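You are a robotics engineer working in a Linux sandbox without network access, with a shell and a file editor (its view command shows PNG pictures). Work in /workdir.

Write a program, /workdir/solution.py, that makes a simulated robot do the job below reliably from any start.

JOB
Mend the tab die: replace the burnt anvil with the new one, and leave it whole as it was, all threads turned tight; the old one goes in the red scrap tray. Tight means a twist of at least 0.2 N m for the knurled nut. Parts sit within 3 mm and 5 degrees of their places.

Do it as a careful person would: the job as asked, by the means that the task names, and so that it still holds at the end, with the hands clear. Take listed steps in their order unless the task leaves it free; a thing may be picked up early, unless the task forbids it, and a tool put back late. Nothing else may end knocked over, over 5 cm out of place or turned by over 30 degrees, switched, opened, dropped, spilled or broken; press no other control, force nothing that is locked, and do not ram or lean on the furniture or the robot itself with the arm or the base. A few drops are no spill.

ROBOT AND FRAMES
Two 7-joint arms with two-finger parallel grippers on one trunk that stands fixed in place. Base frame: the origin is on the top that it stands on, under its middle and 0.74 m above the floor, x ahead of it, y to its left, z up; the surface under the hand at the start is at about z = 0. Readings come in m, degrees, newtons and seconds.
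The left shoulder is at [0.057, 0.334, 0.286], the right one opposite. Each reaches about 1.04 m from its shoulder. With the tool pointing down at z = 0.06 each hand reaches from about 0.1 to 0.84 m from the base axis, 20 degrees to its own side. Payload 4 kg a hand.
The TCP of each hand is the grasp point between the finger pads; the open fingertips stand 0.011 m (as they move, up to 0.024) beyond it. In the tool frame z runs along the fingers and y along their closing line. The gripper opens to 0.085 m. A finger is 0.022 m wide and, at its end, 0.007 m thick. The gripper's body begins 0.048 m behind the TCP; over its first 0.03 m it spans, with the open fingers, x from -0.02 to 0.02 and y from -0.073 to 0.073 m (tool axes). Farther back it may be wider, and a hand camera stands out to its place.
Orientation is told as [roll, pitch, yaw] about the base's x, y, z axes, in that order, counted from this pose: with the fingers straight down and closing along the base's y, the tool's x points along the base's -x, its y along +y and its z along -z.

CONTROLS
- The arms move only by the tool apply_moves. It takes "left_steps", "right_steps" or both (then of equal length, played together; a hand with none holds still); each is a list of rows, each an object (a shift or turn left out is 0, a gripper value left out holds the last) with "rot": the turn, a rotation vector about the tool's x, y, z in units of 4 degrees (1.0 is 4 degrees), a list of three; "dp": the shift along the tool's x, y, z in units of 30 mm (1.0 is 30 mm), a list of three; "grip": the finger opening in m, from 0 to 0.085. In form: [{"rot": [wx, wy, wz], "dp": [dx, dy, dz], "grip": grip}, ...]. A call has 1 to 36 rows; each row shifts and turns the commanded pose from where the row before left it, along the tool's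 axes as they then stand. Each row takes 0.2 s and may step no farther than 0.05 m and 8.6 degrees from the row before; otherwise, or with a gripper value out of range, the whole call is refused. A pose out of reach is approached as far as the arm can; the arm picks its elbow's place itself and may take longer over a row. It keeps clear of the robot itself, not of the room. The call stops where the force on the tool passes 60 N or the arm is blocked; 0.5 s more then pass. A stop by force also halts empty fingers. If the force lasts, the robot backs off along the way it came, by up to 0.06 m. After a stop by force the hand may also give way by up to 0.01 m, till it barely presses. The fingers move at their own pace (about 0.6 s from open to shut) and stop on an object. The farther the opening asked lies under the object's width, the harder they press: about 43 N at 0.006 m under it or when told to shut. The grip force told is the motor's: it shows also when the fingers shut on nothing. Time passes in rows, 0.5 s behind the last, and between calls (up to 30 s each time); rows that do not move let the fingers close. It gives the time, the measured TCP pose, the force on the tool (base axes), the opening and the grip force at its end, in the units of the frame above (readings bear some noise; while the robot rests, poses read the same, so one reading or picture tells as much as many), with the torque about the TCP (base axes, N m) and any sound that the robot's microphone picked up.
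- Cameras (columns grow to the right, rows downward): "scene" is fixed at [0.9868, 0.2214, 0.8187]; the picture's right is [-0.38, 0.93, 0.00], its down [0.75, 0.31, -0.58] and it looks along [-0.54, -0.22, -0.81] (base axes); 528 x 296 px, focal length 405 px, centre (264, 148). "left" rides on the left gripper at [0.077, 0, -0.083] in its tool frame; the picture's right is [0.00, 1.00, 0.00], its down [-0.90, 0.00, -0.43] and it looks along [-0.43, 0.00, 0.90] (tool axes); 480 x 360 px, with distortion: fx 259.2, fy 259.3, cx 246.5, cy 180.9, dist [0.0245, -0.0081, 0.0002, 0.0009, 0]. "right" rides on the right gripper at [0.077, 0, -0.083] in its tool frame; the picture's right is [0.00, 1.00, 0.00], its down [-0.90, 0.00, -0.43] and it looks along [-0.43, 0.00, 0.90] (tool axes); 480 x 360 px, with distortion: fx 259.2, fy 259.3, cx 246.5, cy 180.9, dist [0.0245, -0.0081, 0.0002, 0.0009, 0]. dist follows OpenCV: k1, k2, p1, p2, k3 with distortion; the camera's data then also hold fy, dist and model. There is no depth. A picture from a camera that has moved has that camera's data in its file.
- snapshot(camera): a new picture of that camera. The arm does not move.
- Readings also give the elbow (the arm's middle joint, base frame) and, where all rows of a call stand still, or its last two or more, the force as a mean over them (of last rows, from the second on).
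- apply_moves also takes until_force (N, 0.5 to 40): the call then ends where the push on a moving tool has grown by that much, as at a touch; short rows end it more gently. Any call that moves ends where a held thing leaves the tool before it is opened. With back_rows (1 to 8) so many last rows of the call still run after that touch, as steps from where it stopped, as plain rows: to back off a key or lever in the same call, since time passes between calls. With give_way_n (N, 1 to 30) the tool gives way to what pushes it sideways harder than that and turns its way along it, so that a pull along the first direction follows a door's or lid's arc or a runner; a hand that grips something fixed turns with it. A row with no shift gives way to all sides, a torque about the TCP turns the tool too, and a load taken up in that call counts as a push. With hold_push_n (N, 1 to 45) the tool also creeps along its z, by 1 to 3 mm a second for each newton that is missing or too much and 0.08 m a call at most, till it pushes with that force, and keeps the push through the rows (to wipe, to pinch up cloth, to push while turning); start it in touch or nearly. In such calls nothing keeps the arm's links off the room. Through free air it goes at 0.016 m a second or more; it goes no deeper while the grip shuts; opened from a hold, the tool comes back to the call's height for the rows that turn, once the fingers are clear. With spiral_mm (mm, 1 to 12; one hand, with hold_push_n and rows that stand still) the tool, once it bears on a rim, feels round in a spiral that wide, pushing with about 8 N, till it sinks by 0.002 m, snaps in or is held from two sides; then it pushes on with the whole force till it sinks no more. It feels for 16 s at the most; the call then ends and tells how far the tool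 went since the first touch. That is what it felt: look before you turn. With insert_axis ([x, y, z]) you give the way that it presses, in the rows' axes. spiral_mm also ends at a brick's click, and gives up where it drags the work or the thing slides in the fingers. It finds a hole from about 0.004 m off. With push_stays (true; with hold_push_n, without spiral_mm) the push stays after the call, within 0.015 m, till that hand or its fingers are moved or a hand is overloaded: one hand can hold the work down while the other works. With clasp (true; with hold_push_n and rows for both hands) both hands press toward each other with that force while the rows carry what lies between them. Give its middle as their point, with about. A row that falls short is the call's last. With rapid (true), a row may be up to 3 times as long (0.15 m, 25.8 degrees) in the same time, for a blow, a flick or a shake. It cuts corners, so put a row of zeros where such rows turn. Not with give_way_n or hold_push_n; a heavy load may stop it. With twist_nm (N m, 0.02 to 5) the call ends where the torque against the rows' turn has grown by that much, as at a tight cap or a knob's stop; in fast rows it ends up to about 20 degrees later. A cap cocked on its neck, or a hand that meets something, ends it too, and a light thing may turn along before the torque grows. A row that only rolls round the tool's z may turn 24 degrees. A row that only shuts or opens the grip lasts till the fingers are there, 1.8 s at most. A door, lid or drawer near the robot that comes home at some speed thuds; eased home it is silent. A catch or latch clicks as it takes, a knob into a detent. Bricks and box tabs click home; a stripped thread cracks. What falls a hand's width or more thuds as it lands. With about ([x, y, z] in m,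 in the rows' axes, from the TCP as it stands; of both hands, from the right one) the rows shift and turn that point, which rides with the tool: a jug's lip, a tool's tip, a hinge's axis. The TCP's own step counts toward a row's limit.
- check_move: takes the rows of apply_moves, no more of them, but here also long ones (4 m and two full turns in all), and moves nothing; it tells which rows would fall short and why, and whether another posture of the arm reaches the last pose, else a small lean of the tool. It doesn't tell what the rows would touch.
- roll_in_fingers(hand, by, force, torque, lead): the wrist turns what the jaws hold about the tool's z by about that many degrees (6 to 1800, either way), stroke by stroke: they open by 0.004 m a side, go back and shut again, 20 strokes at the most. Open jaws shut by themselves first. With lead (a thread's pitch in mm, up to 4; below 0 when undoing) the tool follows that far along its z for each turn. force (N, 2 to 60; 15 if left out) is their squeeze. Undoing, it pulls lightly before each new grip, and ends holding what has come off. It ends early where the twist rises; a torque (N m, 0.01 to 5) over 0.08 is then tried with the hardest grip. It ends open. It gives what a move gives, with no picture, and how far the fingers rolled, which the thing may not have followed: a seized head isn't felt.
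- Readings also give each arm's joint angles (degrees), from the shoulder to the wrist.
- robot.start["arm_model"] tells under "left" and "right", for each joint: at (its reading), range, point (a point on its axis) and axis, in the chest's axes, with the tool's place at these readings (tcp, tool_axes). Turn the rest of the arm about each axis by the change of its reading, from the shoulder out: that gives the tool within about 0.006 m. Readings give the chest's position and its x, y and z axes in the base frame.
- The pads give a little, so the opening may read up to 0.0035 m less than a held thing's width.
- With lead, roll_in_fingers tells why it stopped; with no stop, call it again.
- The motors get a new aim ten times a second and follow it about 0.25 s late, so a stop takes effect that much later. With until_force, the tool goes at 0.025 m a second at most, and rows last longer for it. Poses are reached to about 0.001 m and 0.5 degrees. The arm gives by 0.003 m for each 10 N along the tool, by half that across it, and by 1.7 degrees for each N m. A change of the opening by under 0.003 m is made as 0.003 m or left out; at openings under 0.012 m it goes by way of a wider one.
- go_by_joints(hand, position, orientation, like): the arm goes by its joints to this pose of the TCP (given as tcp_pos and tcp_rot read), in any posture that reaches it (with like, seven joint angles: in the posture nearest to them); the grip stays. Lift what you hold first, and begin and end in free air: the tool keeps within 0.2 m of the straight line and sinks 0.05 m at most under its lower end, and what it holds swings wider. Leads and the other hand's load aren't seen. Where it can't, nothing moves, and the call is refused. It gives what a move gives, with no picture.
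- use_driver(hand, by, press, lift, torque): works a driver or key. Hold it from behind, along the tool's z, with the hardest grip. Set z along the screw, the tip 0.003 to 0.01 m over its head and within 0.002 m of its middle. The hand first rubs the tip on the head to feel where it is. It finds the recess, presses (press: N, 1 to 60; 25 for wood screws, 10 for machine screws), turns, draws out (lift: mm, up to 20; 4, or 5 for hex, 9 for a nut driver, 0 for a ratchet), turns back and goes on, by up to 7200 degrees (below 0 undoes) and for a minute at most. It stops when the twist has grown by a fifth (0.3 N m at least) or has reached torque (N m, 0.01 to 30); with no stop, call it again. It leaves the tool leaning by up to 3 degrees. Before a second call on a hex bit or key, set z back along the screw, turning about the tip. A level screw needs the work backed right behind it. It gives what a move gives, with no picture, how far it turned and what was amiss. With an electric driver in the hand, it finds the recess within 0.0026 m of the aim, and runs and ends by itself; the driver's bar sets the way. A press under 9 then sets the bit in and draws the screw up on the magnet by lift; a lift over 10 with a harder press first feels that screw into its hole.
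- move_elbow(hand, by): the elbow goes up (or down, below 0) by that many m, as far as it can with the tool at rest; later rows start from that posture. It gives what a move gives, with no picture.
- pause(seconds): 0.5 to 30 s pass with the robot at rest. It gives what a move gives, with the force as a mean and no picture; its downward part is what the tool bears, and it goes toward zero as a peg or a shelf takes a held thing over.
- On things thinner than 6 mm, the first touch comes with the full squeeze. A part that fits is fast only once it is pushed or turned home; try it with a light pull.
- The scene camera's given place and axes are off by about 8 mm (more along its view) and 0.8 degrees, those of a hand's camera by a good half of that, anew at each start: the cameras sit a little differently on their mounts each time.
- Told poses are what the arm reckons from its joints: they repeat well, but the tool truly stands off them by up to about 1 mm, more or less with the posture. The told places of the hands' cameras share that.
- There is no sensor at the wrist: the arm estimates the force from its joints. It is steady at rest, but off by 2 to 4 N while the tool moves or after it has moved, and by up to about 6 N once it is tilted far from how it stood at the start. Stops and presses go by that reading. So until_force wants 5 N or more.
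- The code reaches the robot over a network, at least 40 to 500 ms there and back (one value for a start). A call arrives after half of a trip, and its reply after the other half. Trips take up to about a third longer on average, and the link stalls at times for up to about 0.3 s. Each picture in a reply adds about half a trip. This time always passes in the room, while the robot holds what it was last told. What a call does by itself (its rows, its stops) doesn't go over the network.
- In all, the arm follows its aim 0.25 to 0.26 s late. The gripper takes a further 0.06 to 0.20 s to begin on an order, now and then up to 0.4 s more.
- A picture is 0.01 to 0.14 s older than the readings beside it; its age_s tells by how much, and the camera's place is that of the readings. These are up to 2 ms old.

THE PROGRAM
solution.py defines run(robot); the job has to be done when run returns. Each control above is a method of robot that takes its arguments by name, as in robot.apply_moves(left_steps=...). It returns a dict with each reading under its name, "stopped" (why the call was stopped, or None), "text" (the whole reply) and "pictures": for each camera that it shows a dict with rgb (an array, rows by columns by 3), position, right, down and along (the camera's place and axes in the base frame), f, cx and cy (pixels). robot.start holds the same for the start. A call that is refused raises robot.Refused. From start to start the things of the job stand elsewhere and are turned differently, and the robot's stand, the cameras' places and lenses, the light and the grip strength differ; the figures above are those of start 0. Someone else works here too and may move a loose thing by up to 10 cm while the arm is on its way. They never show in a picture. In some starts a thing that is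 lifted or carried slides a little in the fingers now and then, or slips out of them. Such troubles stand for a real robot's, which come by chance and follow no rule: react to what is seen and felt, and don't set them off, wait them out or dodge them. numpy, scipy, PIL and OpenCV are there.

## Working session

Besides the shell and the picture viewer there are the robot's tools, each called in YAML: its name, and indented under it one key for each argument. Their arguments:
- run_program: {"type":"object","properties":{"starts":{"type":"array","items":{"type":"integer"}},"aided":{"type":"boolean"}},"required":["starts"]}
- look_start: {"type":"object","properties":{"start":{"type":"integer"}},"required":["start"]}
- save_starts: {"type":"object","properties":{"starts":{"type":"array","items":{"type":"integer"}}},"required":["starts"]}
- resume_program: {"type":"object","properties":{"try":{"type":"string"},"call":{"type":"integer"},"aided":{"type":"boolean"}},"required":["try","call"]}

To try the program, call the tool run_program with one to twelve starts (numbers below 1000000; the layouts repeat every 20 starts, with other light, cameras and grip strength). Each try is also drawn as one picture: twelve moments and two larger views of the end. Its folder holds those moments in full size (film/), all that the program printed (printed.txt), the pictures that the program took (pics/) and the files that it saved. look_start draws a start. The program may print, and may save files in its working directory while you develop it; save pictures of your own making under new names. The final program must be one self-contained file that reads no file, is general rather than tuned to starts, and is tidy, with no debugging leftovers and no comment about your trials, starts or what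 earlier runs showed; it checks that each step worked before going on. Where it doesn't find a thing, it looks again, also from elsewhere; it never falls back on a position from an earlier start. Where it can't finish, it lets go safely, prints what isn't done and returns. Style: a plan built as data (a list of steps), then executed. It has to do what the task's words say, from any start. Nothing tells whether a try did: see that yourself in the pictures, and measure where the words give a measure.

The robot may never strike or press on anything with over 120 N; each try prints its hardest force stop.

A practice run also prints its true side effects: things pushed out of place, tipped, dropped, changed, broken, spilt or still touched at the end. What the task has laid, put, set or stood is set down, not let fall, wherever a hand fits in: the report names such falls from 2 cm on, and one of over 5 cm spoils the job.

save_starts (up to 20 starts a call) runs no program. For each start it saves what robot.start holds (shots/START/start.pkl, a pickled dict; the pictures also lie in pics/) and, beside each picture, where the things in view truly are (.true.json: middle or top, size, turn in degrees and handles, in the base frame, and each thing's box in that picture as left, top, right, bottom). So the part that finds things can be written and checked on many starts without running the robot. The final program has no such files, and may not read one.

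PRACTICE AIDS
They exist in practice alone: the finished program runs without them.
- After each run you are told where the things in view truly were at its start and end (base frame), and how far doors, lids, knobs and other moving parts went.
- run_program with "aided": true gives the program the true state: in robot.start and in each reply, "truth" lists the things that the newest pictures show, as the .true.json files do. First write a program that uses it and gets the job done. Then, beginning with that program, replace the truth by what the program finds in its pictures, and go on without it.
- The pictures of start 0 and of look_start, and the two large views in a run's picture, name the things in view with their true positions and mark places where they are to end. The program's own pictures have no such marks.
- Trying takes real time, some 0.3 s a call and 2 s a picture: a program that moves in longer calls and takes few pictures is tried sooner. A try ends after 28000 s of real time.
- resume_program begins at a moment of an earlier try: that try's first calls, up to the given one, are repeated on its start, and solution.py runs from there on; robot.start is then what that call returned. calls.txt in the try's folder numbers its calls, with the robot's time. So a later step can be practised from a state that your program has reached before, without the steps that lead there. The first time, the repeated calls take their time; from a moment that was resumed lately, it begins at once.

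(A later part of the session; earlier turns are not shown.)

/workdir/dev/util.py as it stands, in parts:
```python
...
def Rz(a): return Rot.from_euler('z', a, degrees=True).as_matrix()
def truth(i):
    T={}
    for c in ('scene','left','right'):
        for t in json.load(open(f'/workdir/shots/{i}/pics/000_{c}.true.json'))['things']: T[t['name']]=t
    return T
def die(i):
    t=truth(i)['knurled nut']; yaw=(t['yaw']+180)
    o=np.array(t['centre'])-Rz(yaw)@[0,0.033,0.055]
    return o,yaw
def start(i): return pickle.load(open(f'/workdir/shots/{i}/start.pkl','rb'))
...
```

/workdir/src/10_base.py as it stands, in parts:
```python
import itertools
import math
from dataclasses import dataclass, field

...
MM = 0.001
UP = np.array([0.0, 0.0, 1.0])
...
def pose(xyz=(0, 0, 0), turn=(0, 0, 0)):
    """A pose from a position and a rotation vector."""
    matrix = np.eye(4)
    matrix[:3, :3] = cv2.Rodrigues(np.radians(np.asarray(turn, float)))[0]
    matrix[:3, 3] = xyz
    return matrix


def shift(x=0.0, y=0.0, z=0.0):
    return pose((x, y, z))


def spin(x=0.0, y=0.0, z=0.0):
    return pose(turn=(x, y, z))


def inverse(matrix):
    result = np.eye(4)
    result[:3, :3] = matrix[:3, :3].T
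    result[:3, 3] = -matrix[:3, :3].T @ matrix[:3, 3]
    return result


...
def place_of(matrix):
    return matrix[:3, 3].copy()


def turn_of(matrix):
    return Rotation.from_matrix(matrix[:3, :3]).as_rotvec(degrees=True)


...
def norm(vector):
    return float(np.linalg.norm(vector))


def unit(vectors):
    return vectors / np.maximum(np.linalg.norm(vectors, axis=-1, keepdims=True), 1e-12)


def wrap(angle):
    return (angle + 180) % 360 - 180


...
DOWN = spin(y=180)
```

View /workdir/v/b.png

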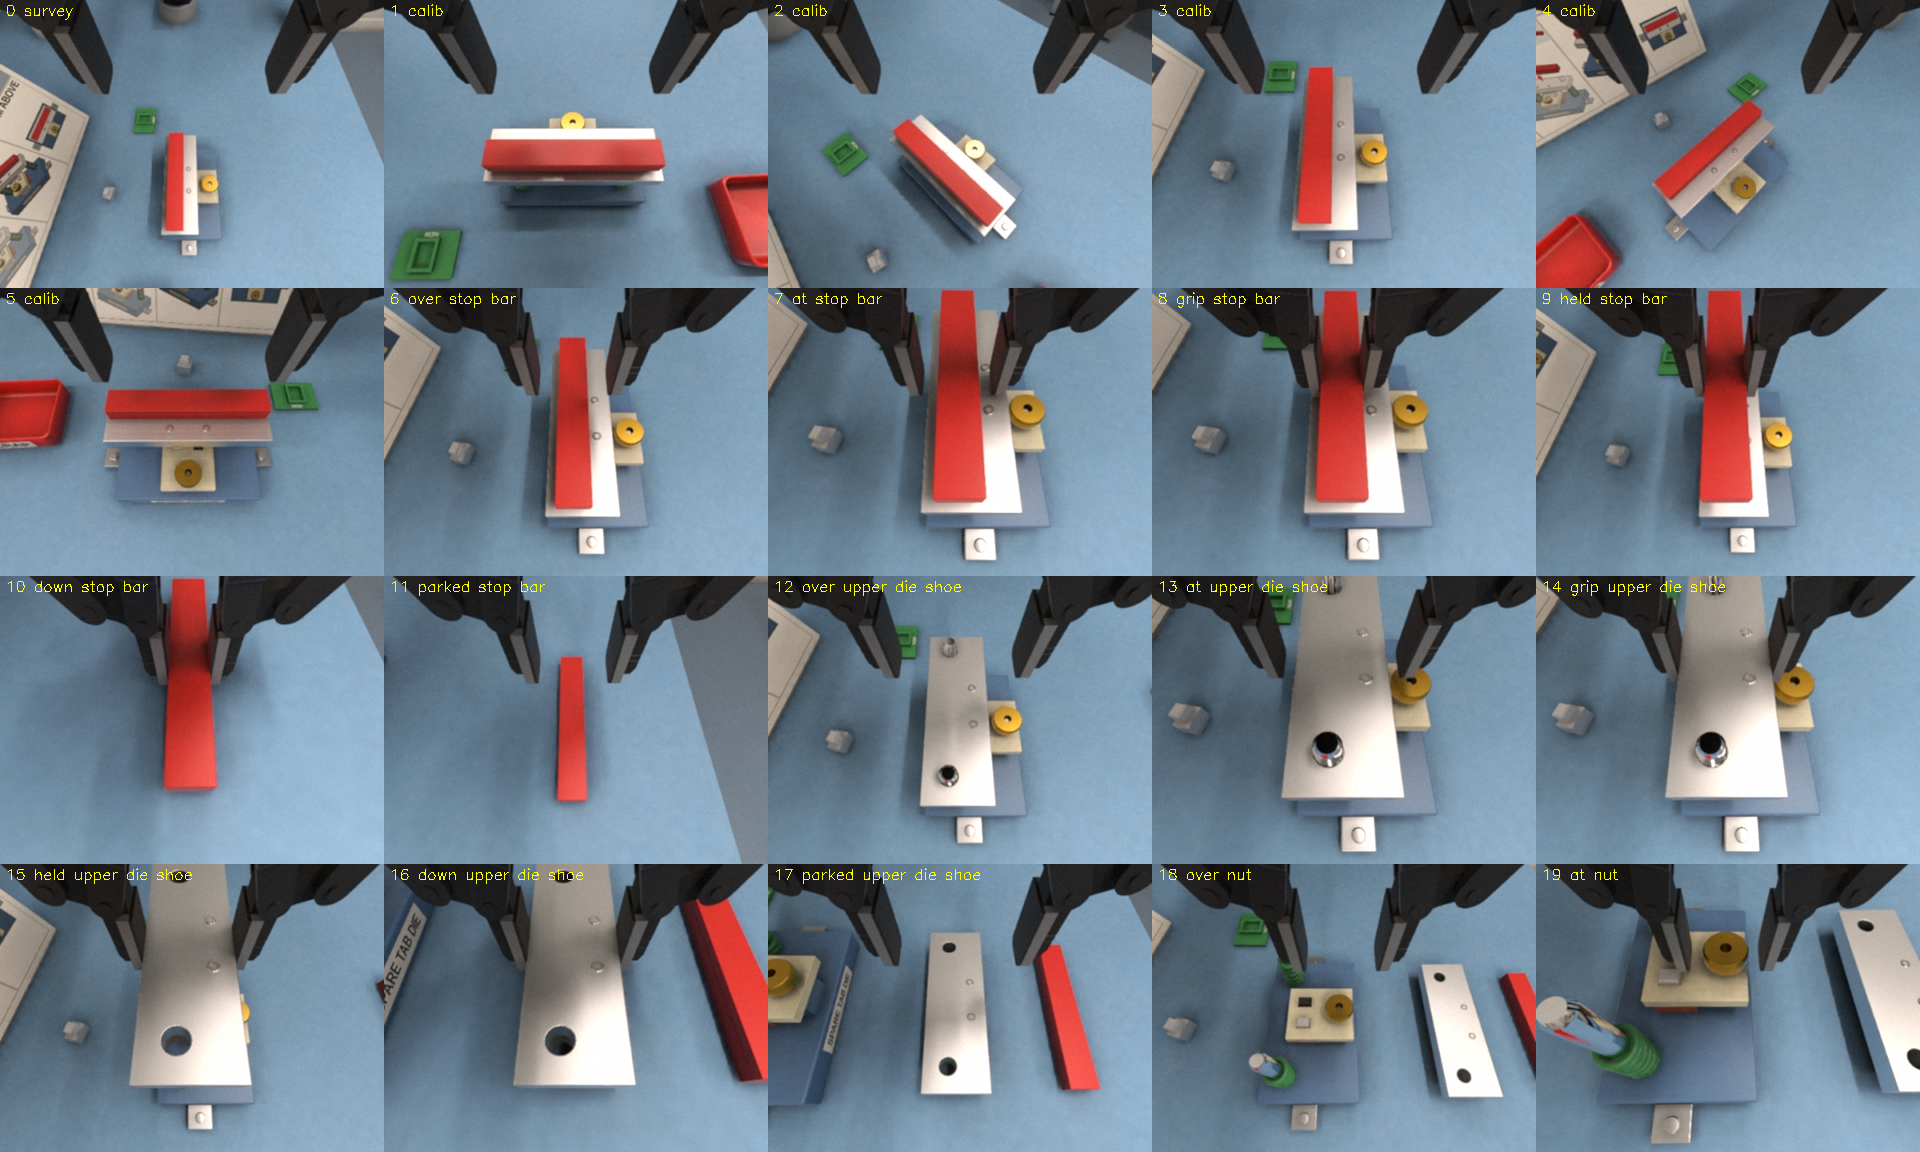

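View /workdir/v/a.png

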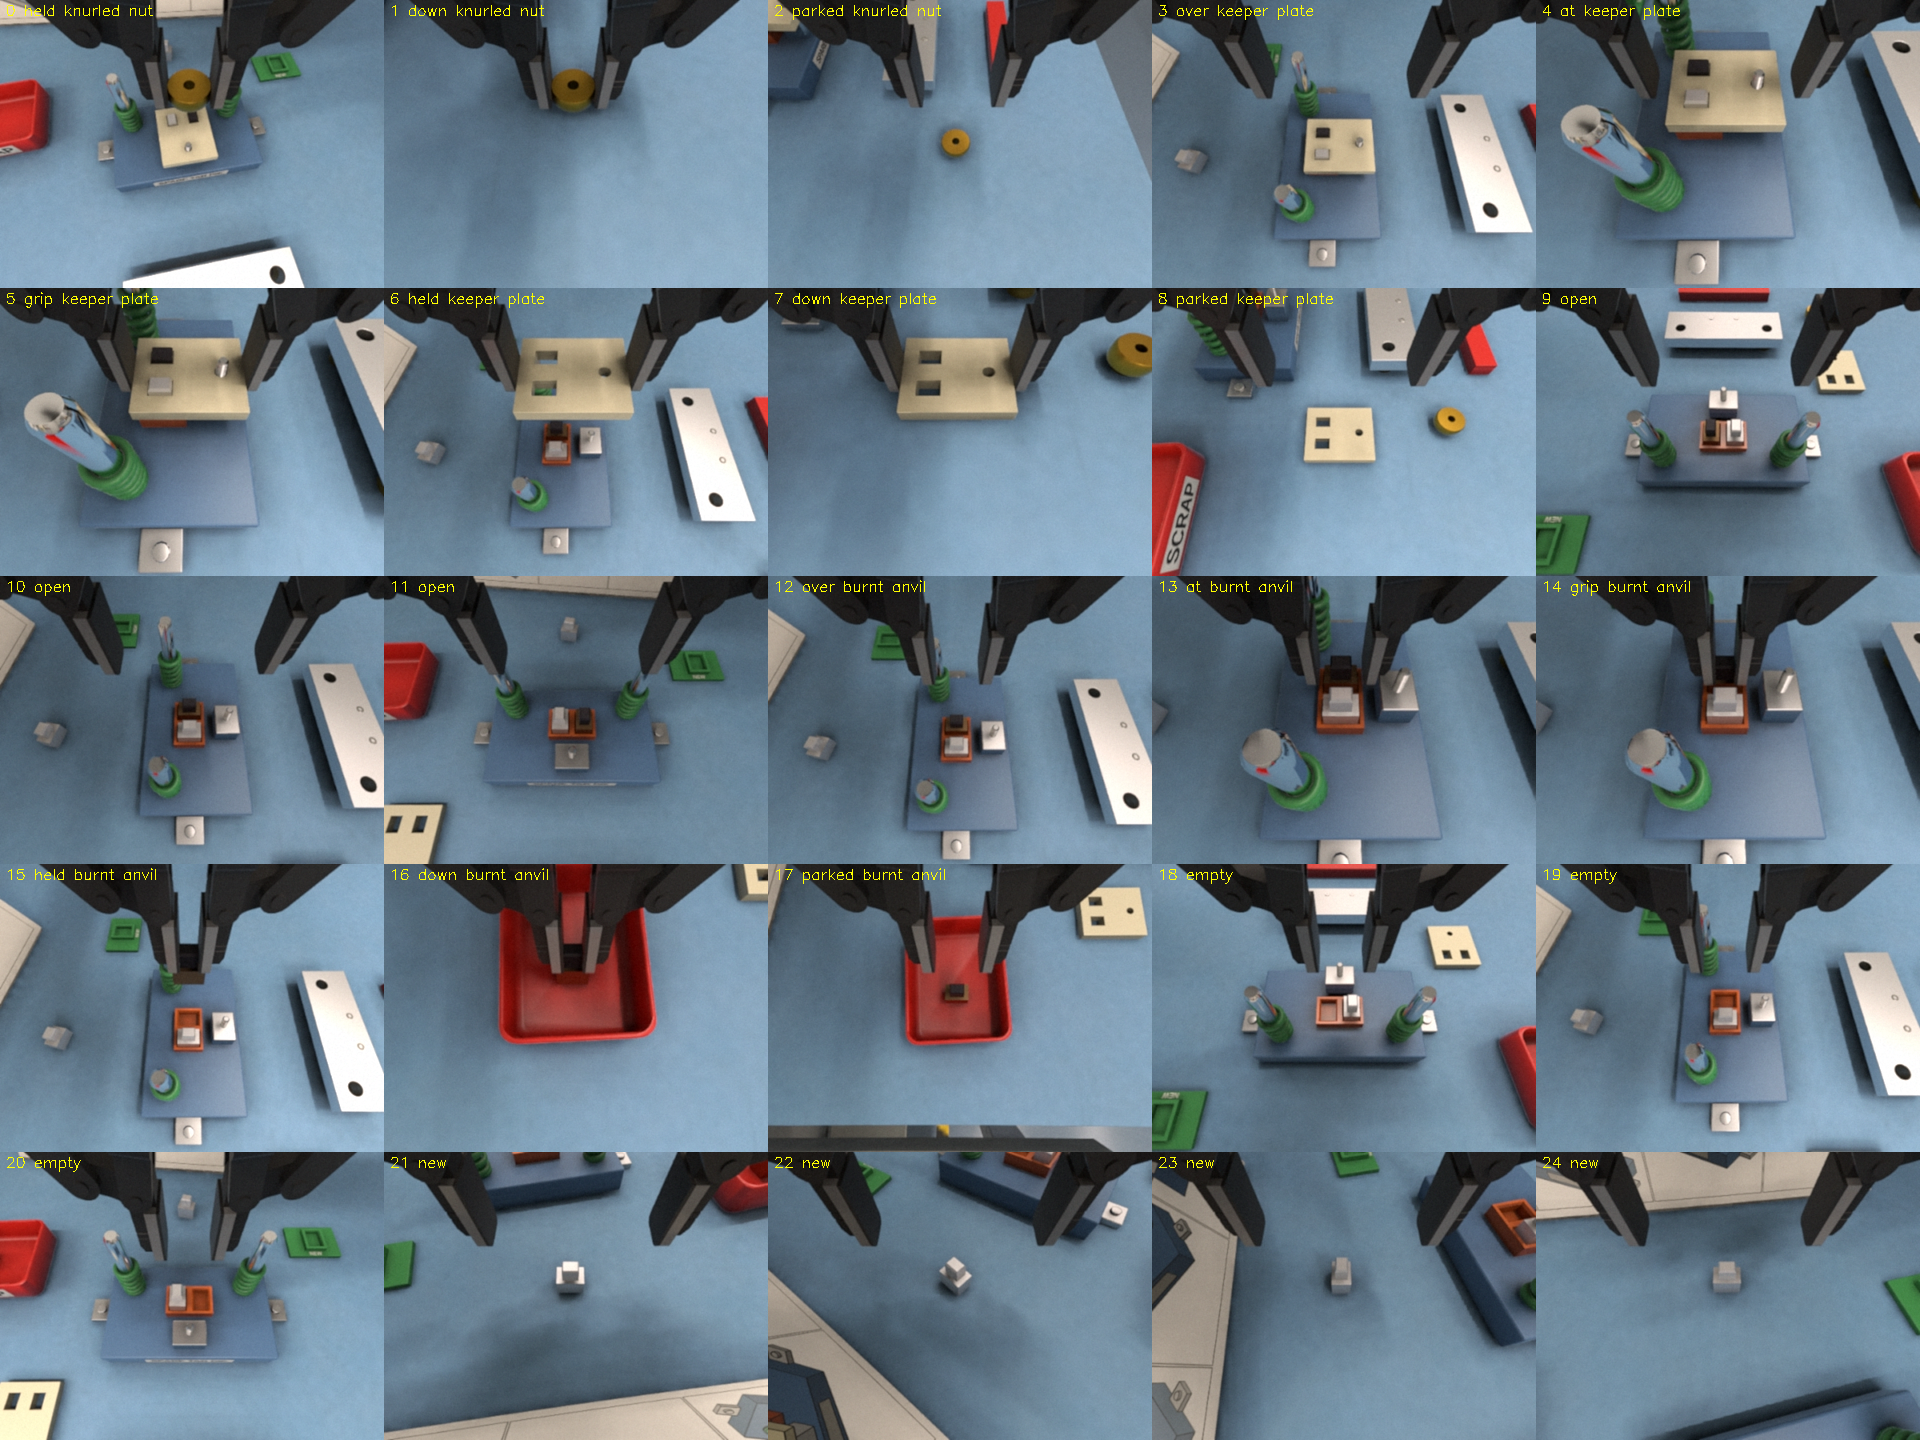

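```bash
cd /workdir; cat > /tmp/a.py <<'E'
import sys; sys.path.insert(0,'dev')
from util import *
np.set_printoptions(suppress=True,linewidth=200,precision=3)
s=start(0); print(s.keys()); print(json.dumps(s['arm_model']['left'],default=str)[:1800])
print(truth(4)['new anvil']); print(truth(4).keys())
for i in range(20):
    s=start(i); o,y=die(i); T=truth(i); R=Rz(y)
    d=lambda p:((np.array(p)-o)@R)
    a=T.get('new anvil')
    print(i,'L',np.array(s['left_tcp_pos']),s['left_joint angles'][6],'R',np.array(s['right_tcp_pos']),'Rdie',d(s['right_tcp_pos'])[:2],'anvil',a and (d(a['centre']),round((a['yaw']-y)%180),a.get('tilt')))
E
python /tmp/a.py; grep -h -i -A6 "check" runs/*/printed.txt | head -40; cat runs/012_start6/printed.txt | cut -c1-260 | head -40
```

```text
dict_keys(['stopped', 'text', 'time', 'left_tcp_pos', 'left_tcp_rot', 'left_wrist_force', 'left_moment', 'left_finger_gap', 'left_grasp_force', 'left_joint angles', 'left_elbow', 'right_tcp_pos', 'right_tcp_rot', 'right_wrist_force', 'right_moment', 'right_finger_gap', 'right_grasp_force', 'right_joint angles', 'right_elbow', 'chest position', 'chest axes', 'pictures', 'arm_model'])
{"at": [-34.38, 28.97, -80.48, 96.74, 29.08, 79.48, 129.46], "range": [[-175.0, 175.0], [-126.0, 126.0], [-175.0, 175.0], [2.0, 145.0], [-175.0, 175.0], [-117.0, 117.0], [-175.0, 175.0]], "point": [[0.06, 0.33, -0.1283], [0.057, 0.3344, 0.0], [0.1375, 0.3972, 0.1841], [0.2176, 0.4508, 0.3712], [0.3439, 0.2886, 0.3362], [0.4099, 0.208, 0.3169], [0.4099, 0.2079, 0.1495]], "axis": [[0.0, 0.0, -1.0], [-0.5647, 0.8253, 0.0], [0.3998, 0.2735, 0.8748], [0.6187, 0.6237, -0.4778], [0.6247, -0.7593, -0.1822], [0.7723, 0.6353, 0.0002], [0.0004, -0.0001, -1.0]], "slides": [false, false, false, false, false, false, false], "tcp": [0.4099,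 0.2079, 0.0074], "tool_axes": [[-1.0, 0.0002, -0.0004], [0.0002, 1.0, -0.0001], [0.0004, -0.0001, -1.0]]}
{'name': 'new anvil', 'centre': [0.42, -0.092, 0.007], 'size': [0.014, 0.02, 0.028], 'yaw': 163.0, 'tilt': 90, 'foot_top_z': [0.0, 0.014], 'box': [295, 99, 314, 123]}
dict_keys(['new anvil', 'keeper plate', 'upper die shoe', 'knurled nut', 'stop bar', 'red scrap tray', 'die leaflet', 'anvil holder', 'scrap tray'])
0 L [0.41  0.208 0.293] 129.5 R [ 0.493 -0.229  0.3  ] Rdie [-0.007 -0.254] anvil (array([-0.077, -0.104,  0.014]), 84, 0)
1 L [0.467 0.278 0.371] 149.0 R [ 0.365 -0.09   0.383] Rdie [-0.135 -0.165] anvil (array([ 0.087, -0.072,  0.014]), 86, 0)
2 L [0.351 0.52  0.364] -144.3 R [0.375 0.034 0.35 ] Rdie [-0.261 -0.166] anvil (array([0.108, 0.055, 0.014]), 20, 0)
3 L [0.411 0.205 0.351] 156.7 R [ 0.449 -0.098  0.308] Rdie [-0.101 -0.173] anvil (array([-0.076, -0.192,  0.014]), 171, 0)
4 L [0.43  0.164 0.358] 146.5 R [ 0.426 -0.173  0.307] Rdie [-0.074 -0.198] anvil (array([-0.08 , -0.117,  0.007]), 163, 90)
5 L [0.405 0.219 0.342] 143.1 R [ 0.433 -0.153  0.335] Rdie [-0.167 -0.228] anvil (array([-0.165, -0.033,  0.014]), 8, 0)
6 L [0.335 0.171 0.384] 150.2 R [ 0.443 -0.12   0.298] Rdie [-0.057 -0.145] anvil (array([ 0.003, -0.139,  0.014]), 77, 0)
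7 L [0.453 0.3   0.296] 149.2 R [ 0.451 -0.087  0.283] Rdie [-0.149 -0.162] anvil (array([-0.063,  0.134,  0.014]), 174, 0)
8 L [0.464 0.601 0.28 ] -135.1 R [0.375 0.021 0.3  ] Rdie [-0.17  -0.175] anvil (array([ 0.066, -0.07 ,  0.014]), 39, 0)
9 L [0.411 0.633 0.307] -131.4 R [0.371 0.059 0.308] Rdie [-0.096 -0.145] anvil (array([-0.012, -0.128,  0.014]), 100, 0)
10 L [0.473 0.267 0.311] 156.0 R [ 0.44  -0.134  0.351] Rdie [-0.16  -0.159] anvil (array([0.113, 0.036, 0.01 ]), 153, 90)
11 L [0.398 0.231 0.368] 133.5 R [ 0.366 -0.084  0.342] Rdie [-0.233 -0.159] anvil (array([-0.031,  0.159,  0.014]), 75, 0)
12 L [0.411 0.206 0.381] 137.7 R [ 0.425 -0.176  0.314] Rdie [-0.075 -0.201] anvil (array([-0.087, -0.076,  0.014]), 134, 0)
13 L [0.442 0.481 0.353] -145.7 R [0.374 0.031 0.349] Rdie [-0.313 -0.167] anvil (array([-0.018, -0.077,  0.014]), 141, 0)
14 L [0.412 0.203 0.35 ] 152.4 R [ 0.438 -0.141  0.281] Rdie [-0.112 -0.166] anvil (array([-0.12 ,  0.124,  0.014]), 86, 0)
15 L [0.431 0.159 0.331] 140.6 R [ 0.439 -0.138  0.348] Rdie [-0.161 -0.163] anvil (array([-0.027, -0.096,  0.014]), 170, 0)
16 L [0.42  0.187 0.297] 147.6 R [ 0.434 -0.152  0.299] Rdie [-0.116 -0.177] anvil (array([-0.1  , -0.171,  0.014]), 171, 0)
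17 L [0.472 0.269 0.364] 149.5 R [ 0.354 -0.127  0.378] Rdie [-0.146 -0.152] anvil (array([-0.072, -0.192,  0.014]), 23, 0)
18 L [0.443 0.316 0.347] 143.7 R [ 0.453 -0.08   0.301] Rdie [-0.097 -0.155] anvil (array([ 0.048, -0.091,  0.014]), 39, 0)
19 L [0.394 0.237 0.313] 117.1 R [ 0.437 -0.144  0.308] Rdie [-0.163 -0.169] anvil (array([-0.136, -0.001,  0.014]), 42, 0)
go [0.64   0.125  0.0205] err [ 0.3 -1.4  1.6] ang [-0.1 -0.2 -0.2] F [-1.9, -2.5, 4.5] gap 0.0756 
grip 0 0.0 35.9 [-0.7, -1.2, 5.9] None
   T keeper plate [0.677, 0.054, 0.004] -179.0 0
go [0.5    0.0405 0.085 ] err [-0.5 -0.4 -0.7] ang [ 0.2  0.1 -0.1] F [-0.6, -2.0, 0.5] gap 0.0 
   T keeper plate [0.677, 0.054, 0.004] -179.0 0
go [0.5    0.0405 0.054 ] err [ 0.2 -0.2 15.2] ang [ 0.   0.  -0.2] F [0.0, -1.9, 0.7] gap 0.0 stopped in row 12 (left hand): the force on the tool changed by as much as 
   T keeper plate [0.677, 0.054, 0.004] -179.0 0
   T keeper plate [0.677, 0.054, 0.004] -179.0 0
go [0.629  0.225  0.0265] err [0.3 0.  0.9] ang [-0.  -0.1 -0.2] F [0.7, -2.2, 0.8] gap 0.04 
grip 0 0.026 44.4 [1.2, -2.0, 1.3] None
   T knurled nut [0.63, 0.224, 0.131] -122.0 0
go [0.5   0.058 0.09 ] err [-0.7 -0.3  0.9] ang [ 0.2  0.1 -0.4] F [1.0, -3.0, 0.9] gap 0.026 
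   T knurled nut [0.499, 0.058, 0.071] -42.0 0
go [0.5   0.058 0.07 ] err [ 0.1 -0.3 11.5] ang [ 0.1  0.1 -0.5] F [2.2, -2.1, -0.5] gap 0.026 stopped in row 8 (left hand): the force on the tool changed by as much as w
   T knurled nut [0.5, 0.058, 0.061] -42.0 0
0 [0.5004, 0.0582, 0.0808] [0.0, -0.3, 30.0] [0.7, -2.5, 0.4] [0.33, -0.07, 0.16] 0.0388 ['fingers rolled: 230.0', 'strokes: 2'] None
   T knurled nut [0.5, 0.058, 0.06] 88.0 0
1 [0.4997, 0.0579, 0.0802] [0.1, 0.2, 29.7] [0.8, -1.5, -2.2] [0.41, 0.11, 0.05] 0.0384 ['fingers rolled: 230.0', 'strokes: 2'] None
   T knurled nut [0.5, 0.058, 0.06] -140.0 0
2 [0.5, 0.0579, 0.0792] [0.0, 0.0, 30.3] [0.3, -2.7, 0.6] [0.42, 0.11, 0.0] 0.0384 ['fingers rolled: 230.0', 'strokes: 2'] None
   T knurled nut [0.5, 0.058, 0.059] -11.0 0
3 [0.5002, 0.0581, 0.0793] [-0.1, 0.0, 30.0] [-0.6, -2.6, -0.2] [0.27, -0.08, -0.03] 0.0388 ['fingers rolled: 230.0', 'strokes: 2'] None
   T knurled nut [0.5, 0.058, 0.058] 119.0 0
4 [0.5, 0.058, 0.0788] [-0.3, 0.1, 29.8] [-1.1, -3.0, -0.9] [0.64, -0.15, 0.0] 0.0384 ['fingers rolled: 230.0', 'strokes: 2'] None
   T knurled nut [0.5, 0.058, 0.058] -111.0 0
5 [0.5001, 0.0578, 0.0778] [0.1, -0.2, 30.1] [-0.8, -2.0, 0.4] [0.34, -0.07, 0.01] 0.0384 ['fingers rolled: 230.0', 'strokes: 2'] None
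   T knurled nut [0.5, 0.058, 0.057] 18.0 0
6 [0.4999, 0.0577, 0.077] [0.1, 0.1, 30.5] [-1.0, -0.9, -0.1] [0.17, -0.23, -0.03] 0.0388 ['fingers rolled: 230.0', 'strokes: 2'] None
   T knurled nut [0.5, 0.058, 0.057] 148.0 0
7 [0.5006, 0.0582, 0.0769] [0.4, 0.0, 29.9] [0.5, -1.0, 0.7] [0.21, 0.01, 0.18] 0.0384 ['fingers rolled: 230.0', 'strokes: 2'] None
   T knurled nut [0.5, 0.058, 0.056] -81.0 0
8 [0.4996, 0.058, 0.076] [0.0, 0.0, 30.3] [0.1, -2.0, -1.3] [0.36, -0.04, -0.04] 0.0379 ['fingers rolled: 230.0', 'strokes: 2'] None
   T knurled nut [0.5, 0.058, 0.055] 48.0 0
9 [0.5001, 0.0582, 0.0754] [0.0, -0.3, -150.5] [-0.2, -2.7, 0.0] [0.39, -0.08, -0.09] 0.0392 ['fingers rolled: 96.0', 'strokes: 3', 'stopped: the twist at the wrist rose to the torque asked for'] the twist at the wrist rose to the torque asked for
   T knurled nut [0.5, 0.058, 0.055] -43.0 0
go [0.5    0.18   0.0342] err [ 0.4 -0.1 -0.5] ang [-0.2  0.1 -0.1] F [0.3, -1.5, 0.5] gap 0.0652 
grip 0 0.048 44.0 [-1.7, -1.9, 3.6] None
   T upper die shoe [0.5, 0.18, 0.13] -180.0 0
go [0.5   0.013 0.14 ] err [ 0.6 -0.9  0.3] ang [-0.2  0.1 -0.1] F [-0.4, -2.3, -3.3] gap 0.048 
   T upper die shoe [0.5, 0.013, 0.119] -180.0 0
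```

```bash
cd /workdir; cat > src/20_shapes.py <<'E'


# ---------------------------------------------------------------------------
# Shapes of the die, its parts and the hand (sizes in mm)
# ---------------------------------------------------------------------------

class Shape:
    """Boxes (x0, x1, y0, y1, z0, z1) and upright rods (x, y, radius, z0, z1).

    Slots (x0, x1, y0, y1, z) and rings (x, y, radius, z) are outlines on a top face.
    The first box or rod is the body. Rods show their rims only through rings.
    """

    def __init__(self, boxes=(), rods=(), slots=(), rings=()):
        self.boxes = np.reshape(boxes, (-1, 3, 2)) * MM
        self.rods = np.reshape(rods, (-1, 5)) * MM
        self.solids = [np.array(list(itertools.product(*box))) for box in self.boxes]
        self.solids += [np.vstack([[x, y, z] + r * circle(24) for z in (z0, z1)])
                        for x, y, r, z0, z1 in self.rods]
        self.corners = np.vstack(self.solids)
        self.middle = self.solids[0].mean(0)

        edges = [np.zeros((0, 12))]
        for box in self.boxes:
            edges += box_edges(box)
        for x0, x1, y0, y1, z in np.reshape(slots, (-1, 5)) * MM:
            corners = np.array([[x0, y0, z], [x1, y0, z], [x1, y1, z], [x0, y1, z]])
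            edges += [line_edge(a, b, UP, UP) for a, b in zip(corners, np.roll(corners, 1, 0))]
        for x, y, r, z in np.reshape(rings, (-1, 4)) * MM:
            out = circle(max(16, int(4 * r / MM)))
            up = np.broadcast_to(UP, out.shape)
            edges.append(np.hstack([[x, y, z] + r * out, np.cross(UP, out), up, up]))
        self.points, self.tangents, self.face_a, self.face_b = np.hsplit(np.vstack(edges), 4)

    def hides(self, points, eye, grow=-0.3 * MM):
        """Which of the points the shape hides from the eye (all in its own frame)."""
        ray = eye - points
        ray[np.abs(ray) < 1e-9] = 1e-9
        hidden = np.zeros(len(points), bool)
        for box in self.boxes:
            ends = np.stack([(box[:, 0] - grow - points) / ray, (box[:, 1] + grow - points) / ray])
            hidden |= np.maximum(ends.min(0).max(1), 0) < np.minimum(ends.max(0).min(1), 1)
        for x, y, r, z0, z1 in self.rods:
            offset, flat = points[:, :2] - [x, y], ray[:, :2]
            a, b = (flat * flat).sum(1), (offset * flat).sum(1)
            root = np.sqrt(np.maximum(b * b - a * ((offset * offset).sum(1) - (r + grow) ** 2), 0))
            ends = (np.array([[z0 - grow], [z1 + grow]]) - points[:, 2]) / ray[:, 2]
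            enter = np.maximum((-b - root) / a, ends.min(0))
            leave = np.minimum((-b + root) / a, ends.max(0))
            hidden |= np.maximum(enter, 0) < np.minimum(leave, 1)
        return hidden

    def skin(self, spacing=5 * MM):
        """Points spread over the surface."""
        points = [self.corners]
        for box in self.boxes:
            axes = [np.linspace(low, high, 2 + int((high - low) / spacing)) for low, high in box]
            grid = np.stack(np.meshgrid(*axes), -1).reshape(-1, 3)
            points.append(grid[((grid == box[:, 0]) | (grid == box[:, 1])).any(1)])
        return np.vstack(points)


def circle(count):
    angles = np.linspace(0, 2 * math.pi, count, endpoint=False)
    return np.stack([np.cos(angles), np.sin(angles), 0 * angles], 1)


def line_edge(a, b, face_a, face_b):
    """Samples of a straight edge: point, tangent and the normals of its two faces."""
    tangent = unit(b - a)
    count = int(np.clip(norm(b - a) / (1.5 * MM), 4, 40))
    points = np.linspace(a + tangent * MM, b - tangent * MM, count)
    return np.hstack([points, np.tile(np.r_[tangent, face_a, face_b], (count, 1))])


def box_edges(box):
    axes, edges = np.eye(3), []
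    for along, i, j in ((0, 1, 2), (1, 2, 0), (2, 0, 1)):
        for side_i, side_j in itertools.product((0, 1), repeat=2):
            foot = axes[i] * box[i, side_i] + axes[j] * box[j, side_j]
            a, b = foot + np.outer(box[along], axes[along])
            edges.append(line_edge(a, b, axes[i] * (2 * side_i - 1), axes[j] * (2 * side_j - 1)))
    return edges


def tip_length(gap):
    """How far the fingertips stand beyond the TCP."""
    return 0.024 - 0.013 * ((gap - 0.01) / 0.075) ** 2


@functools.lru_cache(maxsize=None)
def finger_shape(gap_mm):
    half, tip = gap_mm / 2, tip_length(gap_mm * MM) / MM
    links = [(11, half, half + 7, tip - 38, tip),
             (11.5, half + 7, half + 13, tip - 45, tip - 6),
             (19, half + 1, half + 22, tip - 60, tip - 39),
             (20, half / 2, min(half + 45, 74), tip - 75, tip - 52),
             (20, 0, 74, -95, -55)]
    return Shape([(-x, x, *sorted((side * y0, side * y1)), z0, z1)
                  for x, y0, y1, z0, z1 in links for side in (1, -1)])


@functools.lru_cache(maxsize=None)
def hand_points(gap_mm):
    """Points on the fingers, the camera and the wrist, in the tool's frame."""
    rest = Shape([(-40, 40, -45, 45, -140, -75), (40, 100, -48, 48, -125, -72),
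                  (-48, 48, -48, 48, -350, -140)])
    return np.vstack([finger_shape(gap_mm).skin(), rest.skin(10 * MM)])


@dataclass(eq=False)
class Part:
    name: str
    shape: Shape
    colour: str = "grey"
    seat: tuple = (0, 0, 0)     # where its origin sits in the die's frame
    width: float = 0            # between the fingers, which close along its y
    depth: float = 0            # the fingertips' height over its origin
    repeat: int = 360           # it looks the same after this turn about its z

    def handle(self, turn):
        """The tool's pose in the part's frame for setting it into the die."""
        return shift(z=self.depth * MM + tip_length(self.width * MM)) @ spin(z=turn) @ DOWN


def anvil_shape():
    return Shape([(-7, 7, -10, 10, 0, 16), (-4, 4, -6, 6, 16, 27.5)])


BASE = Part("die base", Shape(
    boxes=[(-78, 78, -42, 51, 0, 20.5), (-22, 22, -14, 14, 20.5, 32), (-14, 14, 23.5, 44, 20.5, 39.5),
           (78, 100, -12, 12, 0, 5), (-100, -78, -12, 12, 0, 5)],
    rods=[(x, -18, r, 20, top) for x in (-54, 54) for r, top in ((12, 61), (6, 98.5))]
    + [(0, 33, 3, 40, 57)]))
BAR = Part("stop bar", Shape([(-68, 68, -11, 11, 0, 14)]),
           "red", seat=(0, -18, 89), width=22, depth=2, repeat=180)
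SHOE = Part("upper shoe", Shape(
    boxes=[(-72, 72, -24, 24, 12.5, 26)],
    rods=[(x, -6, 10, 0, 13) for x in (-54, 54)] + [(x, 12, 3, 2, 13) for x in (-11, 11)],
    rings=[(x, -6, 6.3, 26) for x in (-54, 54)]),
    "grey", seat=(0, -12, 60), width=48, depth=13.5)
NUT = Part("knurled nut", Shape(rods=[(0, 0, 13, 0, 13)], rings=[(0, 0, 12.3, 14), (0, 0, 3.1, 14)]),
           "gold", seat=(0, 33, 48), width=26, depth=3, repeat=10)
KEEPER = Part("keeper plate", Shape(
    boxes=[(-26, 26, -30.5, 30.5, 0, 8)],
    slots=[(x - 4.7, x + 4.7, -22.2, -8.8, 8) for x in (-11, 11)],
    rings=[(0, 17.5, 3.4, 8)]),
    "beige", seat=(0, 15.5, 40), width=61, depth=2)
NEW, SOUND = (Part(name, anvil_shape(), "grey", width=12, depth=17.5, repeat=180)
              for name in ("new anvil", "sound anvil"))
BURNT = Part("burnt anvil", anvil_shape(), "black", width=12, depth=17.5, repeat=180)
POCKETS = ((-11, 0, 24), (11, 0, 24))
TRAY = Part("scrap tray", Shape(
    [(-50, 50, -38, 38, 0, 4)]
    + [(*sorted((side * 49, side * 55)), -42, 42, 4, 30) for side in (1, -1)]
    + [(-55, 55, *sorted((side * 37, side * 42)), 4, 30) for side in (1, -1)]),
    "red", repeat=180)
E
cat > src/40_arm.py <<'E'


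# ---------------------------------------------------------------------------
# The arm
# ---------------------------------------------------------------------------

WIDE = 0.085
UPPER_ARM, FOREARM, WRIST_TO_TCP = 0.421, 0.314, 0.310


def hand_pose(xyz, yaw, lean=(0, 0, 0)):
    """A tool that points down at this yaw and is then leant by a rotation vector."""
    return pose(xyz, lean) @ spin(z=yaw) @ DOWN


def yaw_and_lean(tool):
    _, _, z, w = Rotation.from_matrix((tool @ DOWN)[:3, :3]).as_quat()
    yaw = math.degrees(2 * math.atan2(z, w))
    return yaw, turn_of(tool @ DOWN @ spin(z=-yaw))


class Arm:
    """Moves one hand; each move is planned from the pose that was last read."""

    def __init__(self, robot, side):
        self.robot, self.side = robot, side
        self.sign = 1 if side == "left" else -1
        self.shoulder = np.add(robot.start["chest position"], robot.start["arm_model"][side]["point"][1])
        self.read(robot.start)

    def read(self, reply):
        turn = Rotation.from_euler("xyz", reply[f"{self.side}_tcp_rot"], degrees=True)
        self.tool = pose(reply[f"{self.side}_tcp_pos"], turn.as_rotvec(degrees=True)) @ DOWN
        self.gap = reply[f"{self.side}_finger_gap"]
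        self.last_joint = reply[f"{self.side}_joint angles"][6]
        self.stop, self.text = reply["stopped"] or "", reply["text"]

    def bearing(self, xyz):
        """The direction from the shoulder to a place."""
        return math.degrees(math.atan2(xyz[1] - self.shoulder[1], xyz[0] - self.shoulder[0]))

    def winding(self, tool):
        """How far the wrist is turned from its middle, where the camera is on the far side."""
        return wrap(yaw_and_lean(tool)[0] - self.bearing(place_of(tool)) - 180)

    def reaches(self, tool):
        """A quick test of a pose against the arm's length and the wrist's range."""
        to_wrist = place_of(tool) - WRIST_TO_TCP * tool[:3, 2] - self.shoulder
        span = norm(to_wrist)
        if not 0.27 < span < 0.715 or not -160 < self.sign * self.winding(tool) < 140:
            return False
        along = to_wrist / span
        foot = (span ** 2 + UPPER_ARM ** 2 - FOREARM ** 2) / (2 * span)
        elbow = foot * along + math.sqrt(UPPER_ARM ** 2 - foot ** 2) * unit(UP - along[2] * along)
        bend = math.degrees(math.acos(np.clip(unit(to_wrist - elbow) @ tool[:3, 2], -1, 1)))
        return 12 < bend < 110

    def path(self, targets, step, turn):
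        """Poses from the tool's own through the targets; the wrist never turns past its end."""
        poses = [self.tool]
        yaw, lean = yaw_and_lean(self.tool)
        by_joint = self.bearing(place_of(self.tool)) + 180 - self.sign * self.last_joint
        yaw = by_joint + wrap(yaw - by_joint)
        for target in targets:
            start, end = place_of(poses[-1]), place_of(target)
            new_yaw, new_lean = yaw_and_lean(target)
            change = wrap(new_yaw - yaw)
            if abs(change) > 15:
                change = self.bearing(end) + 180 + self.winding(target) - yaw
            angle = abs(change) + norm(new_lean - lean)
            count = max(1, math.ceil(norm(end - start) / step), math.ceil(angle / turn))
            for share in np.arange(1, count + 1) / count:
                poses.append(hand_pose(start + share * (end - start), yaw + share * change,
                                       lean + share * (new_lean - lean)))
            yaw, lean = yaw + change, new_lean
        return poses

    def rows(self, targets, step, turn):
        poses = self.path(targets, step, turn)
        changes = [inverse(a) @ b for a, b in zip(poses, poses[1:])]
        return [{"dp": (place_of(c) / 0.03).tolist(), "rot": (turn_of(c) / 4).tolist()} for c in changes]

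    def play(self, rows, **options):
        for first in range(0, len(rows), 36):
            steps = {f"{self.side}_steps": rows[first:first + 36]}
            self.read(self.robot.apply_moves(**steps, **options))
            if self.stop:
                break

    def move(self, *targets, step=0.04, grip=None, **options):
        """Go through the targets; True if nothing stopped the hand."""
        rows = self.rows(targets, step, 8.0)
        if grip is not None:
            rows[0]["grip"] = float(grip)
        self.play(rows, **options)
        return not self.stop

    def grip(self, gap):
        self.play([{"grip": float(gap)}])

    def roll(self, angle, **options):
        self.read(self.robot.roll_in_fingers(hand=self.side, by=angle, **options))
E
sed -i 's/^import itertools/import functools\nimport itertools/; s/from dataclasses import dataclass, field/from dataclasses import dataclass/' src/10_base.py
cat > dev/exp1.py <<'E'


import pickle
def tr(reply, name):
    return [t for t in reply.get('truth', []) if t['name'] == name]
def run(robot):
    np.set_printoptions(suppress=True, precision=4, linewidth=200)
    log = []
    T = {t['name']: t for t in robot.start['truth']}
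    nut = T['knurled nut']; yaw = nut['yaw'] + 180
    die = pose(nut['centre'], (0, 0, yaw)) @ shift(0, -0.033, -0.055)
    o = place_of(die)
    arm, other = Arm(robot, 'left'), Arm(robot, 'right')
    other.move(shift(z=0.5 - other.tool[2, 3]) @ other.tool)
    print('right up', place_of(other.tool), other.stop, 'out of reach' in other.text)
    try:
        r = robot.go_by_joints(hand='right', position=[0.36, -0.28, 0.5], orientation=[0, 0, -60], like=[10, 10, 0, 70, 0, 100, 100])
        print('right', r['right_tcp_pos'], r['right_joint angles'], r['right_elbow'], r['stopped'])
    except robot.Refused as e:
        print('refused', e)
    def snap(tag, target):
        ok = arm.move(target)
        before = arm.tool
        r = robot.snapshot(camera='left'); p = r['pictures']['left']
        arm.read(robot.pause(seconds=0.5))
        cam = np.eye(4); cam[:3, :3] = np.stack([p['right'], p['down'], p['along']], 1); cam[:3, 3] = p['position']
        print(tag, arm.reaches(target), arm.stop, 'err', (place_of(before) - place_of(target)) * 1000, 'settle', (place_of(arm.tool) - place_of(before)) * 1000, 'mount', place_of(inverse(before) @ cam) * 1000, 'w', round(arm.winding(target)), arm.last_joint)
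        log.append(dict(tag=tag, pic=p, truth=r.get('truth'), tool=before, gap=arm.gap))
    b = arm.bearing(o) + 180
    def over(p, z, y, back=0.0):
        return hand_pose([p[0], p[1], z], y) @ shift(x=-back)
    snap('survey', over(o, 0.28, b, 0.04))
    for w, z in ((-100, 0.21), (-50, 0.17), (0, 0.21), (50, 0.17), (100, 0.21)):
        snap('calib', over(o, z, b + w))
    r = robot.snapshot(camera='scene'); log.append(dict(tag='scene', pic=r['pictures']['scene'], truth=r['truth']))
    for e in log:
        for t in e['truth']: T[t['name']] = t
    a = np.array(T['new anvil']['centre']); b = arm.bearing(a) + 180
    for w in (70, 0, -70):
        snap('anvil', over(a, 0.135, b + w))
    tgt = hand_pose([0.95, -0.1, 0.05], 180)
    r = robot.check_move(left_steps=arm.rows([shift(z=0.05) @ arm.tool, tgt], 0.2, 40)); print({k: v for k, v in r.items()})
    r = robot.check_move(left_steps=arm.rows([shift(z=0.05) @ arm.tool], 0.2, 40)); print({k: v for k, v in r.items()})
    pickle.dump(log, open('log.pkl', 'wb'))
E
cat src/10_base.py src/20_shapes.py src/40_arm.py dev/exp1.py > solution.py; python -c "exec(open('solution.py').read()); print(len(hand_points(30)), len(BASE.shape.points))"
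```

```text
5148 1032
```

run_program:
  starts: [2,4]
  aided: true

```text
start 2: the program ran to its end; ended at 43 s after 32 calls; force stops 0; side effects: none; picture: runs/013_start2/film.png
truly, at the start (base frame, m): anvil middle [0.45, 0.343, 0.038], turned -135.0 degrees; new anvil middle [0.48, 0.451, 0.014], turned -115.0 degrees; keeper plate middle [0.431, 0.347, 0.044], turned -135.0 degrees; upper die shoe middle [0.45, 0.327, 0.073], turned -135.0 degrees; knurled nut middle [0.419, 0.359, 0.055], turned -135.0 degrees; stop bar middle [0.455, 0.323, 0.096], turned -135.0 degrees; burnt anvil middle [0.434, 0.328, 0.038], turned -135.0 degrees; red scrap tray top [0.633, 0.449, 0.004], turned -132.0 degrees; anvil holder middle [0.4, 0.166, 0.005], turned -135.0 degrees; die leaflet middle [0.691, 0.107, 0.133], turned -150.0 degrees
truly, at the end (base frame, m): new anvil middle [0.48, 0.451, 0.014], turned -115.0 degrees; keeper plate middle [0.431, 0.347, 0.044], turned -135.0 degrees; upper die shoe middle [0.45, 0.327, 0.073], turned -135.0 degrees; knurled nut middle [0.419, 0.359, 0.055], turned -135.0 degrees; stop bar middle [0.455, 0.323, 0.096], turned -135.0 degrees; red scrap tray top [0.633, 0.449, 0.004], turned -132.0 degrees; scrap tray middle [0.633, 0.449, 0.015], turned -132.0 degrees; red plug middle [0.82, 0.6, 0.007], turned 135.0 degrees; die leaflet middle [0.691, 0.107, 0.133], turned -150.0 degrees; blue plug middle [0.866, 0.576, 0.007], turned 135.0 degrees
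22, 0.014], 'yaw': -135.0, 'tilt': 0, 'foot_top_z': [0.089, 0.103]}, {'name': 'red scrap tray', 'top': [0.633, 0.449, 0.004], 'size': [0.104, 0.079], 'yaw': -132.0}, {'name': 'scrap tray', 'centre': [0.633, 0.449, 0.015], 'size': [0.11, 0.085, 0.03], 'yaw': -132.0, 'tilt': 0, 'foot_top_z': [0.0, 0.03]}, {'name': 'anvil holder', 'centre': [0.4, 0.166, 0.005], 'size': [0.06, 0.044, 0.01], 'yaw': -135.0, 'tilt': 0, 'foot_top_z': [0.0, 0.01]}, {'name': 'red plug', 'centre': [0.82, 0.6, 0.007], 'size': [0.013, 0.013, 0.054], 'yaw': 135.0, 'tilt': 90, 'foot_top_z': [0.0, 0.013]}, {'name': 'die leaflet', 'centre': [0.691, 0.107, 0.133], 'size': [0.42, 0.193, 0.265], 'yaw': -150.0, 'tilt': 0, 'foot_top_z': [0.0, 0.265]}, {'name': 'blue plug', 'centre': [0.866, 0.576, 0.007], 'size': [0.013, 0.013, 0.054], 'yaw': 135.0, 'tilt': 90, 'foot_top_z': [0.0, 0.013]}], 'pictures': {}}
{'stopped': None, 'text': 'every row is in reach', 'every row is in reach': '', 'truth': [{'name': 'new anvil', 'centre': [0.48, 0.451, 0.014], 'size': [0.014, 0.02, 0.028], 'yaw': -115.0, 'tilt': 0, 'foot_top_z': [0.0, 0.028]}, {'name': 'keeper plate', 'centre': [0.431, 0.347, 0.044], 'size': [0.052, 0.061, 0.008], 'yaw': -135.0, 'tilt': 0, 'foot_top_z': [0.04, 0.048]}, {'name': 'upper die shoe', 'centre': [0.45, 0.327, 0.073], 'size': [0.144, 0.048, 0.026], 'yaw': -135.0, 'tilt': 0, 'foot_top_z': [0.06, 0.086]}, {'name': 'knurled nut', 'centre': [0.419, 0.359, 0.055], 'size': [0.026, 0.026, 0.014], 'yaw': -135.0, 'tilt': 0, 'foot_top_z': [0.048, 0.062]}, {'name': 'stop bar', 'centre': [0.455, 0.323, 0.096], 'size': [0.136, 0.022, 0.014], 'yaw': -135.0, 'tilt': 0, 'foot_top_z': [0.089, 0.103]}, {'name': 'red scrap tray', 'top': [0.633, 0.449, 0.004], 'size': [0.104, 0.079], 'yaw': -132.0}, {'name': 'scrap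 tray', 'centre': [0.633, 0.449, 0.015], 'size': [0.11, 0.085, 0.03], 'yaw': -132.0, 'tilt': 0, 'foot_top_z': [0.0, 0.03]}, {'name': 'anvil holder', 'centre': [0.4, 0.166, 0.005], 'size': [0.06, 0.044, 0.01], 'yaw': -135.0, 'tilt': 0, 'foot_top_z': [0.0, 0.01]}, {'name': 'red plug', 'centre': [0.82, 0.6, 0.007], 'size': [0.013, 0.013, 0.054], 'yaw': 135.0, 'tilt': 90, 'foot_top_z': [0.0, 0.013]}, {'name': 'die leaflet', 'centre': [0.691, 0.107, 0.133], 'size': [0.42, 0.193, 0.265], 'yaw': -150.0, 'tilt': 0, 'foot_top_z': [0.0, 0.265]}, {'name': 'blue plug', 'centre': [0.866, 0.576, 0.007], 'size': [0.013, 0.013, 0.054], 'yaw': 135.0, 'tilt': 90, 'foot_top_z': [0.0, 0.013]}], 'pictures': {}}

start 4: the program ran to its end; ended at 47 s after 32 calls; force stops 0; side effects: none; picture: runs/013_start4/film.png
truly, at the start (base frame, m): new anvil middle [0.42, -0.092, 0.007], turned 163.0 degrees; keeper plate middle [0.5, 0.041, 0.044], turned -180.0 degrees; upper die shoe middle [0.5, 0.013, 0.073], turned -180.0 degrees; knurled nut middle [0.5, 0.058, 0.055], turned -180.0 degrees; stop bar middle [0.5, 0.007, 0.096], turned 180.0 degrees; red scrap tray top [0.715, -0.03, 0.004], turned -177.0 degrees; die leaflet middle [0.51, -0.277, 0.133], turned 179.0 degrees; anvil holder middle [0.467, -0.128, 0.005], turned 168.0 degrees; scrap tray middle [0.715, -0.03, 0.015], turned -177.0 degrees
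truly, at the end (base frame, m): anvil middle [0.511, 0.025, 0.038], turned -180.0 degrees; new anvil middle [0.42, -0.092, 0.007], turned 163.0 degrees; keeper plate middle [0.5, 0.041, 0.044], turned -180.0 degrees; upper die shoe middle [0.5, 0.013, 0.073], turned -180.0 degrees; knurled nut middle [0.5, 0.058, 0.055], turned -180.0 degrees; stop bar middle [0.5, 0.007, 0.096], turned 180.0 degrees; burnt anvil middle [0.489, 0.025, 0.038], turned -180.0 degrees; red scrap tray top [0.715, -0.03, 0.004], turned -177.0 degrees; anvil holder middle [0.467, -0.128, 0.005], turned 168.0 degrees; die leaflet middle [0.51, -0.277, 0.133], turned 179.0 degrees; scrap tray middle [0.715, -0.03, 0.015], turned -177.0 degrees
0.014], 'yaw': -180.0, 'tilt': 0, 'foot_top_z': [0.048, 0.062]}, {'name': 'stop bar', 'centre': [0.5, 0.007, 0.096], 'size': [0.136, 0.022, 0.014], 'yaw': 180.0, 'tilt': 0, 'foot_top_z': [0.089, 0.103]}, {'name': 'burnt anvil', 'centre': [0.489, 0.025, 0.038], 'size': [0.014, 0.02, 0.028], 'yaw': -180.0, 'tilt': 0, 'foot_top_z': [0.024, 0.052]}, {'name': 'red scrap tray', 'top': [0.715, -0.03, 0.004], 'size': [0.104, 0.079], 'yaw': -177.0}, {'name': 'anvil holder', 'centre': [0.467, -0.128, 0.005], 'size': [0.06, 0.044, 0.01], 'yaw': 168.0, 'tilt': 0, 'foot_top_z': [0.0, 0.01]}, {'name': 'die leaflet', 'centre': [0.51, -0.277, 0.133], 'size': [0.42, 0.193, 0.265], 'yaw': 179.0, 'tilt': 0, 'foot_top_z': [0.0, 0.265]}, {'name': 'scrap tray', 'centre': [0.715, -0.03, 0.015], 'size': [0.11, 0.085, 0.03], 'yaw': -177.0, 'tilt': 0, 'foot_top_z': [0.0, 0.03]}], 'pictures': {}}
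{'stopped': None, 'text': 'every row is in reach', 'every row is in reach': '', 'truth': [{'name': 'anvil', 'centre': [0.511, 0.025, 0.038], 'size': [0.014, 0.02, 0.028], 'yaw': -180.0, 'tilt': 0, 'foot_top_z': [0.024, 0.052]}, {'name': 'new anvil', 'centre': [0.42, -0.092, 0.007], 'size': [0.014, 0.02, 0.028], 'yaw': 163.0, 'tilt': 90, 'foot_top_z': [0.0, 0.014]}, {'name': 'keeper plate', 'centre': [0.5, 0.041, 0.044], 'size': [0.052, 0.061, 0.008], 'yaw': -180.0, 'tilt': 0, 'foot_top_z': [0.04, 0.048]}, {'name': 'upper die shoe', 'centre': [0.5, 0.013, 0.073], 'size': [0.144, 0.048, 0.026], 'yaw': -180.0, 'tilt': 0, 'foot_top_z': [0.06, 0.086]}, {'name': 'knurled nut', 'centre': [0.5, 0.058, 0.055], 'size': [0.026, 0.026, 0.014], 'yaw': -180.0, 'tilt': 0, 'foot_top_z': [0.048, 0.062]}, {'name': 'stop bar', 'centre': [0.5, 0.007, 0.096], 'size': [0.136, 0.022, 0.014], 'yaw': 180.0, 'tilt': 0, 'foot_top_z': [0.089, 0.103]}, {'name': 'burnt anvil', 'centre': [0.489, 0.025, 0.038], 'size': [0.014, 0.02, 0.028], 'yaw': -180.0, 'tilt': 0, 'foot_top_z': [0.024, 0.052]}, {'name': 'red scrap tray', 'top': [0.715, -0.03, 0.004], 'size': [0.104, 0.079], 'yaw': -177.0}, {'name': 'anvil holder', 'centre': [0.467, -0.128, 0.005], 'size': [0.06, 0.044, 0.01], 'yaw': 168.0, 'tilt': 0, 'foot_top_z': [0.0, 0.01]}, {'name': 'die leaflet', 'centre': [0.51, -0.277, 0.133], 'size': [0.42, 0.193, 0.265], 'yaw': 179.0, 'tilt': 0, 'foot_top_z': [0.0, 0.265]}, {'name': 'scrap tray', 'centre': [0.715, -0.03, 0.015], 'size': [0.11, 0.085, 0.03], 'yaw': -177.0, 'tilt': 0, 'foot_top_z': [0.0, 0.03]}], 'pictures': {}}
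```

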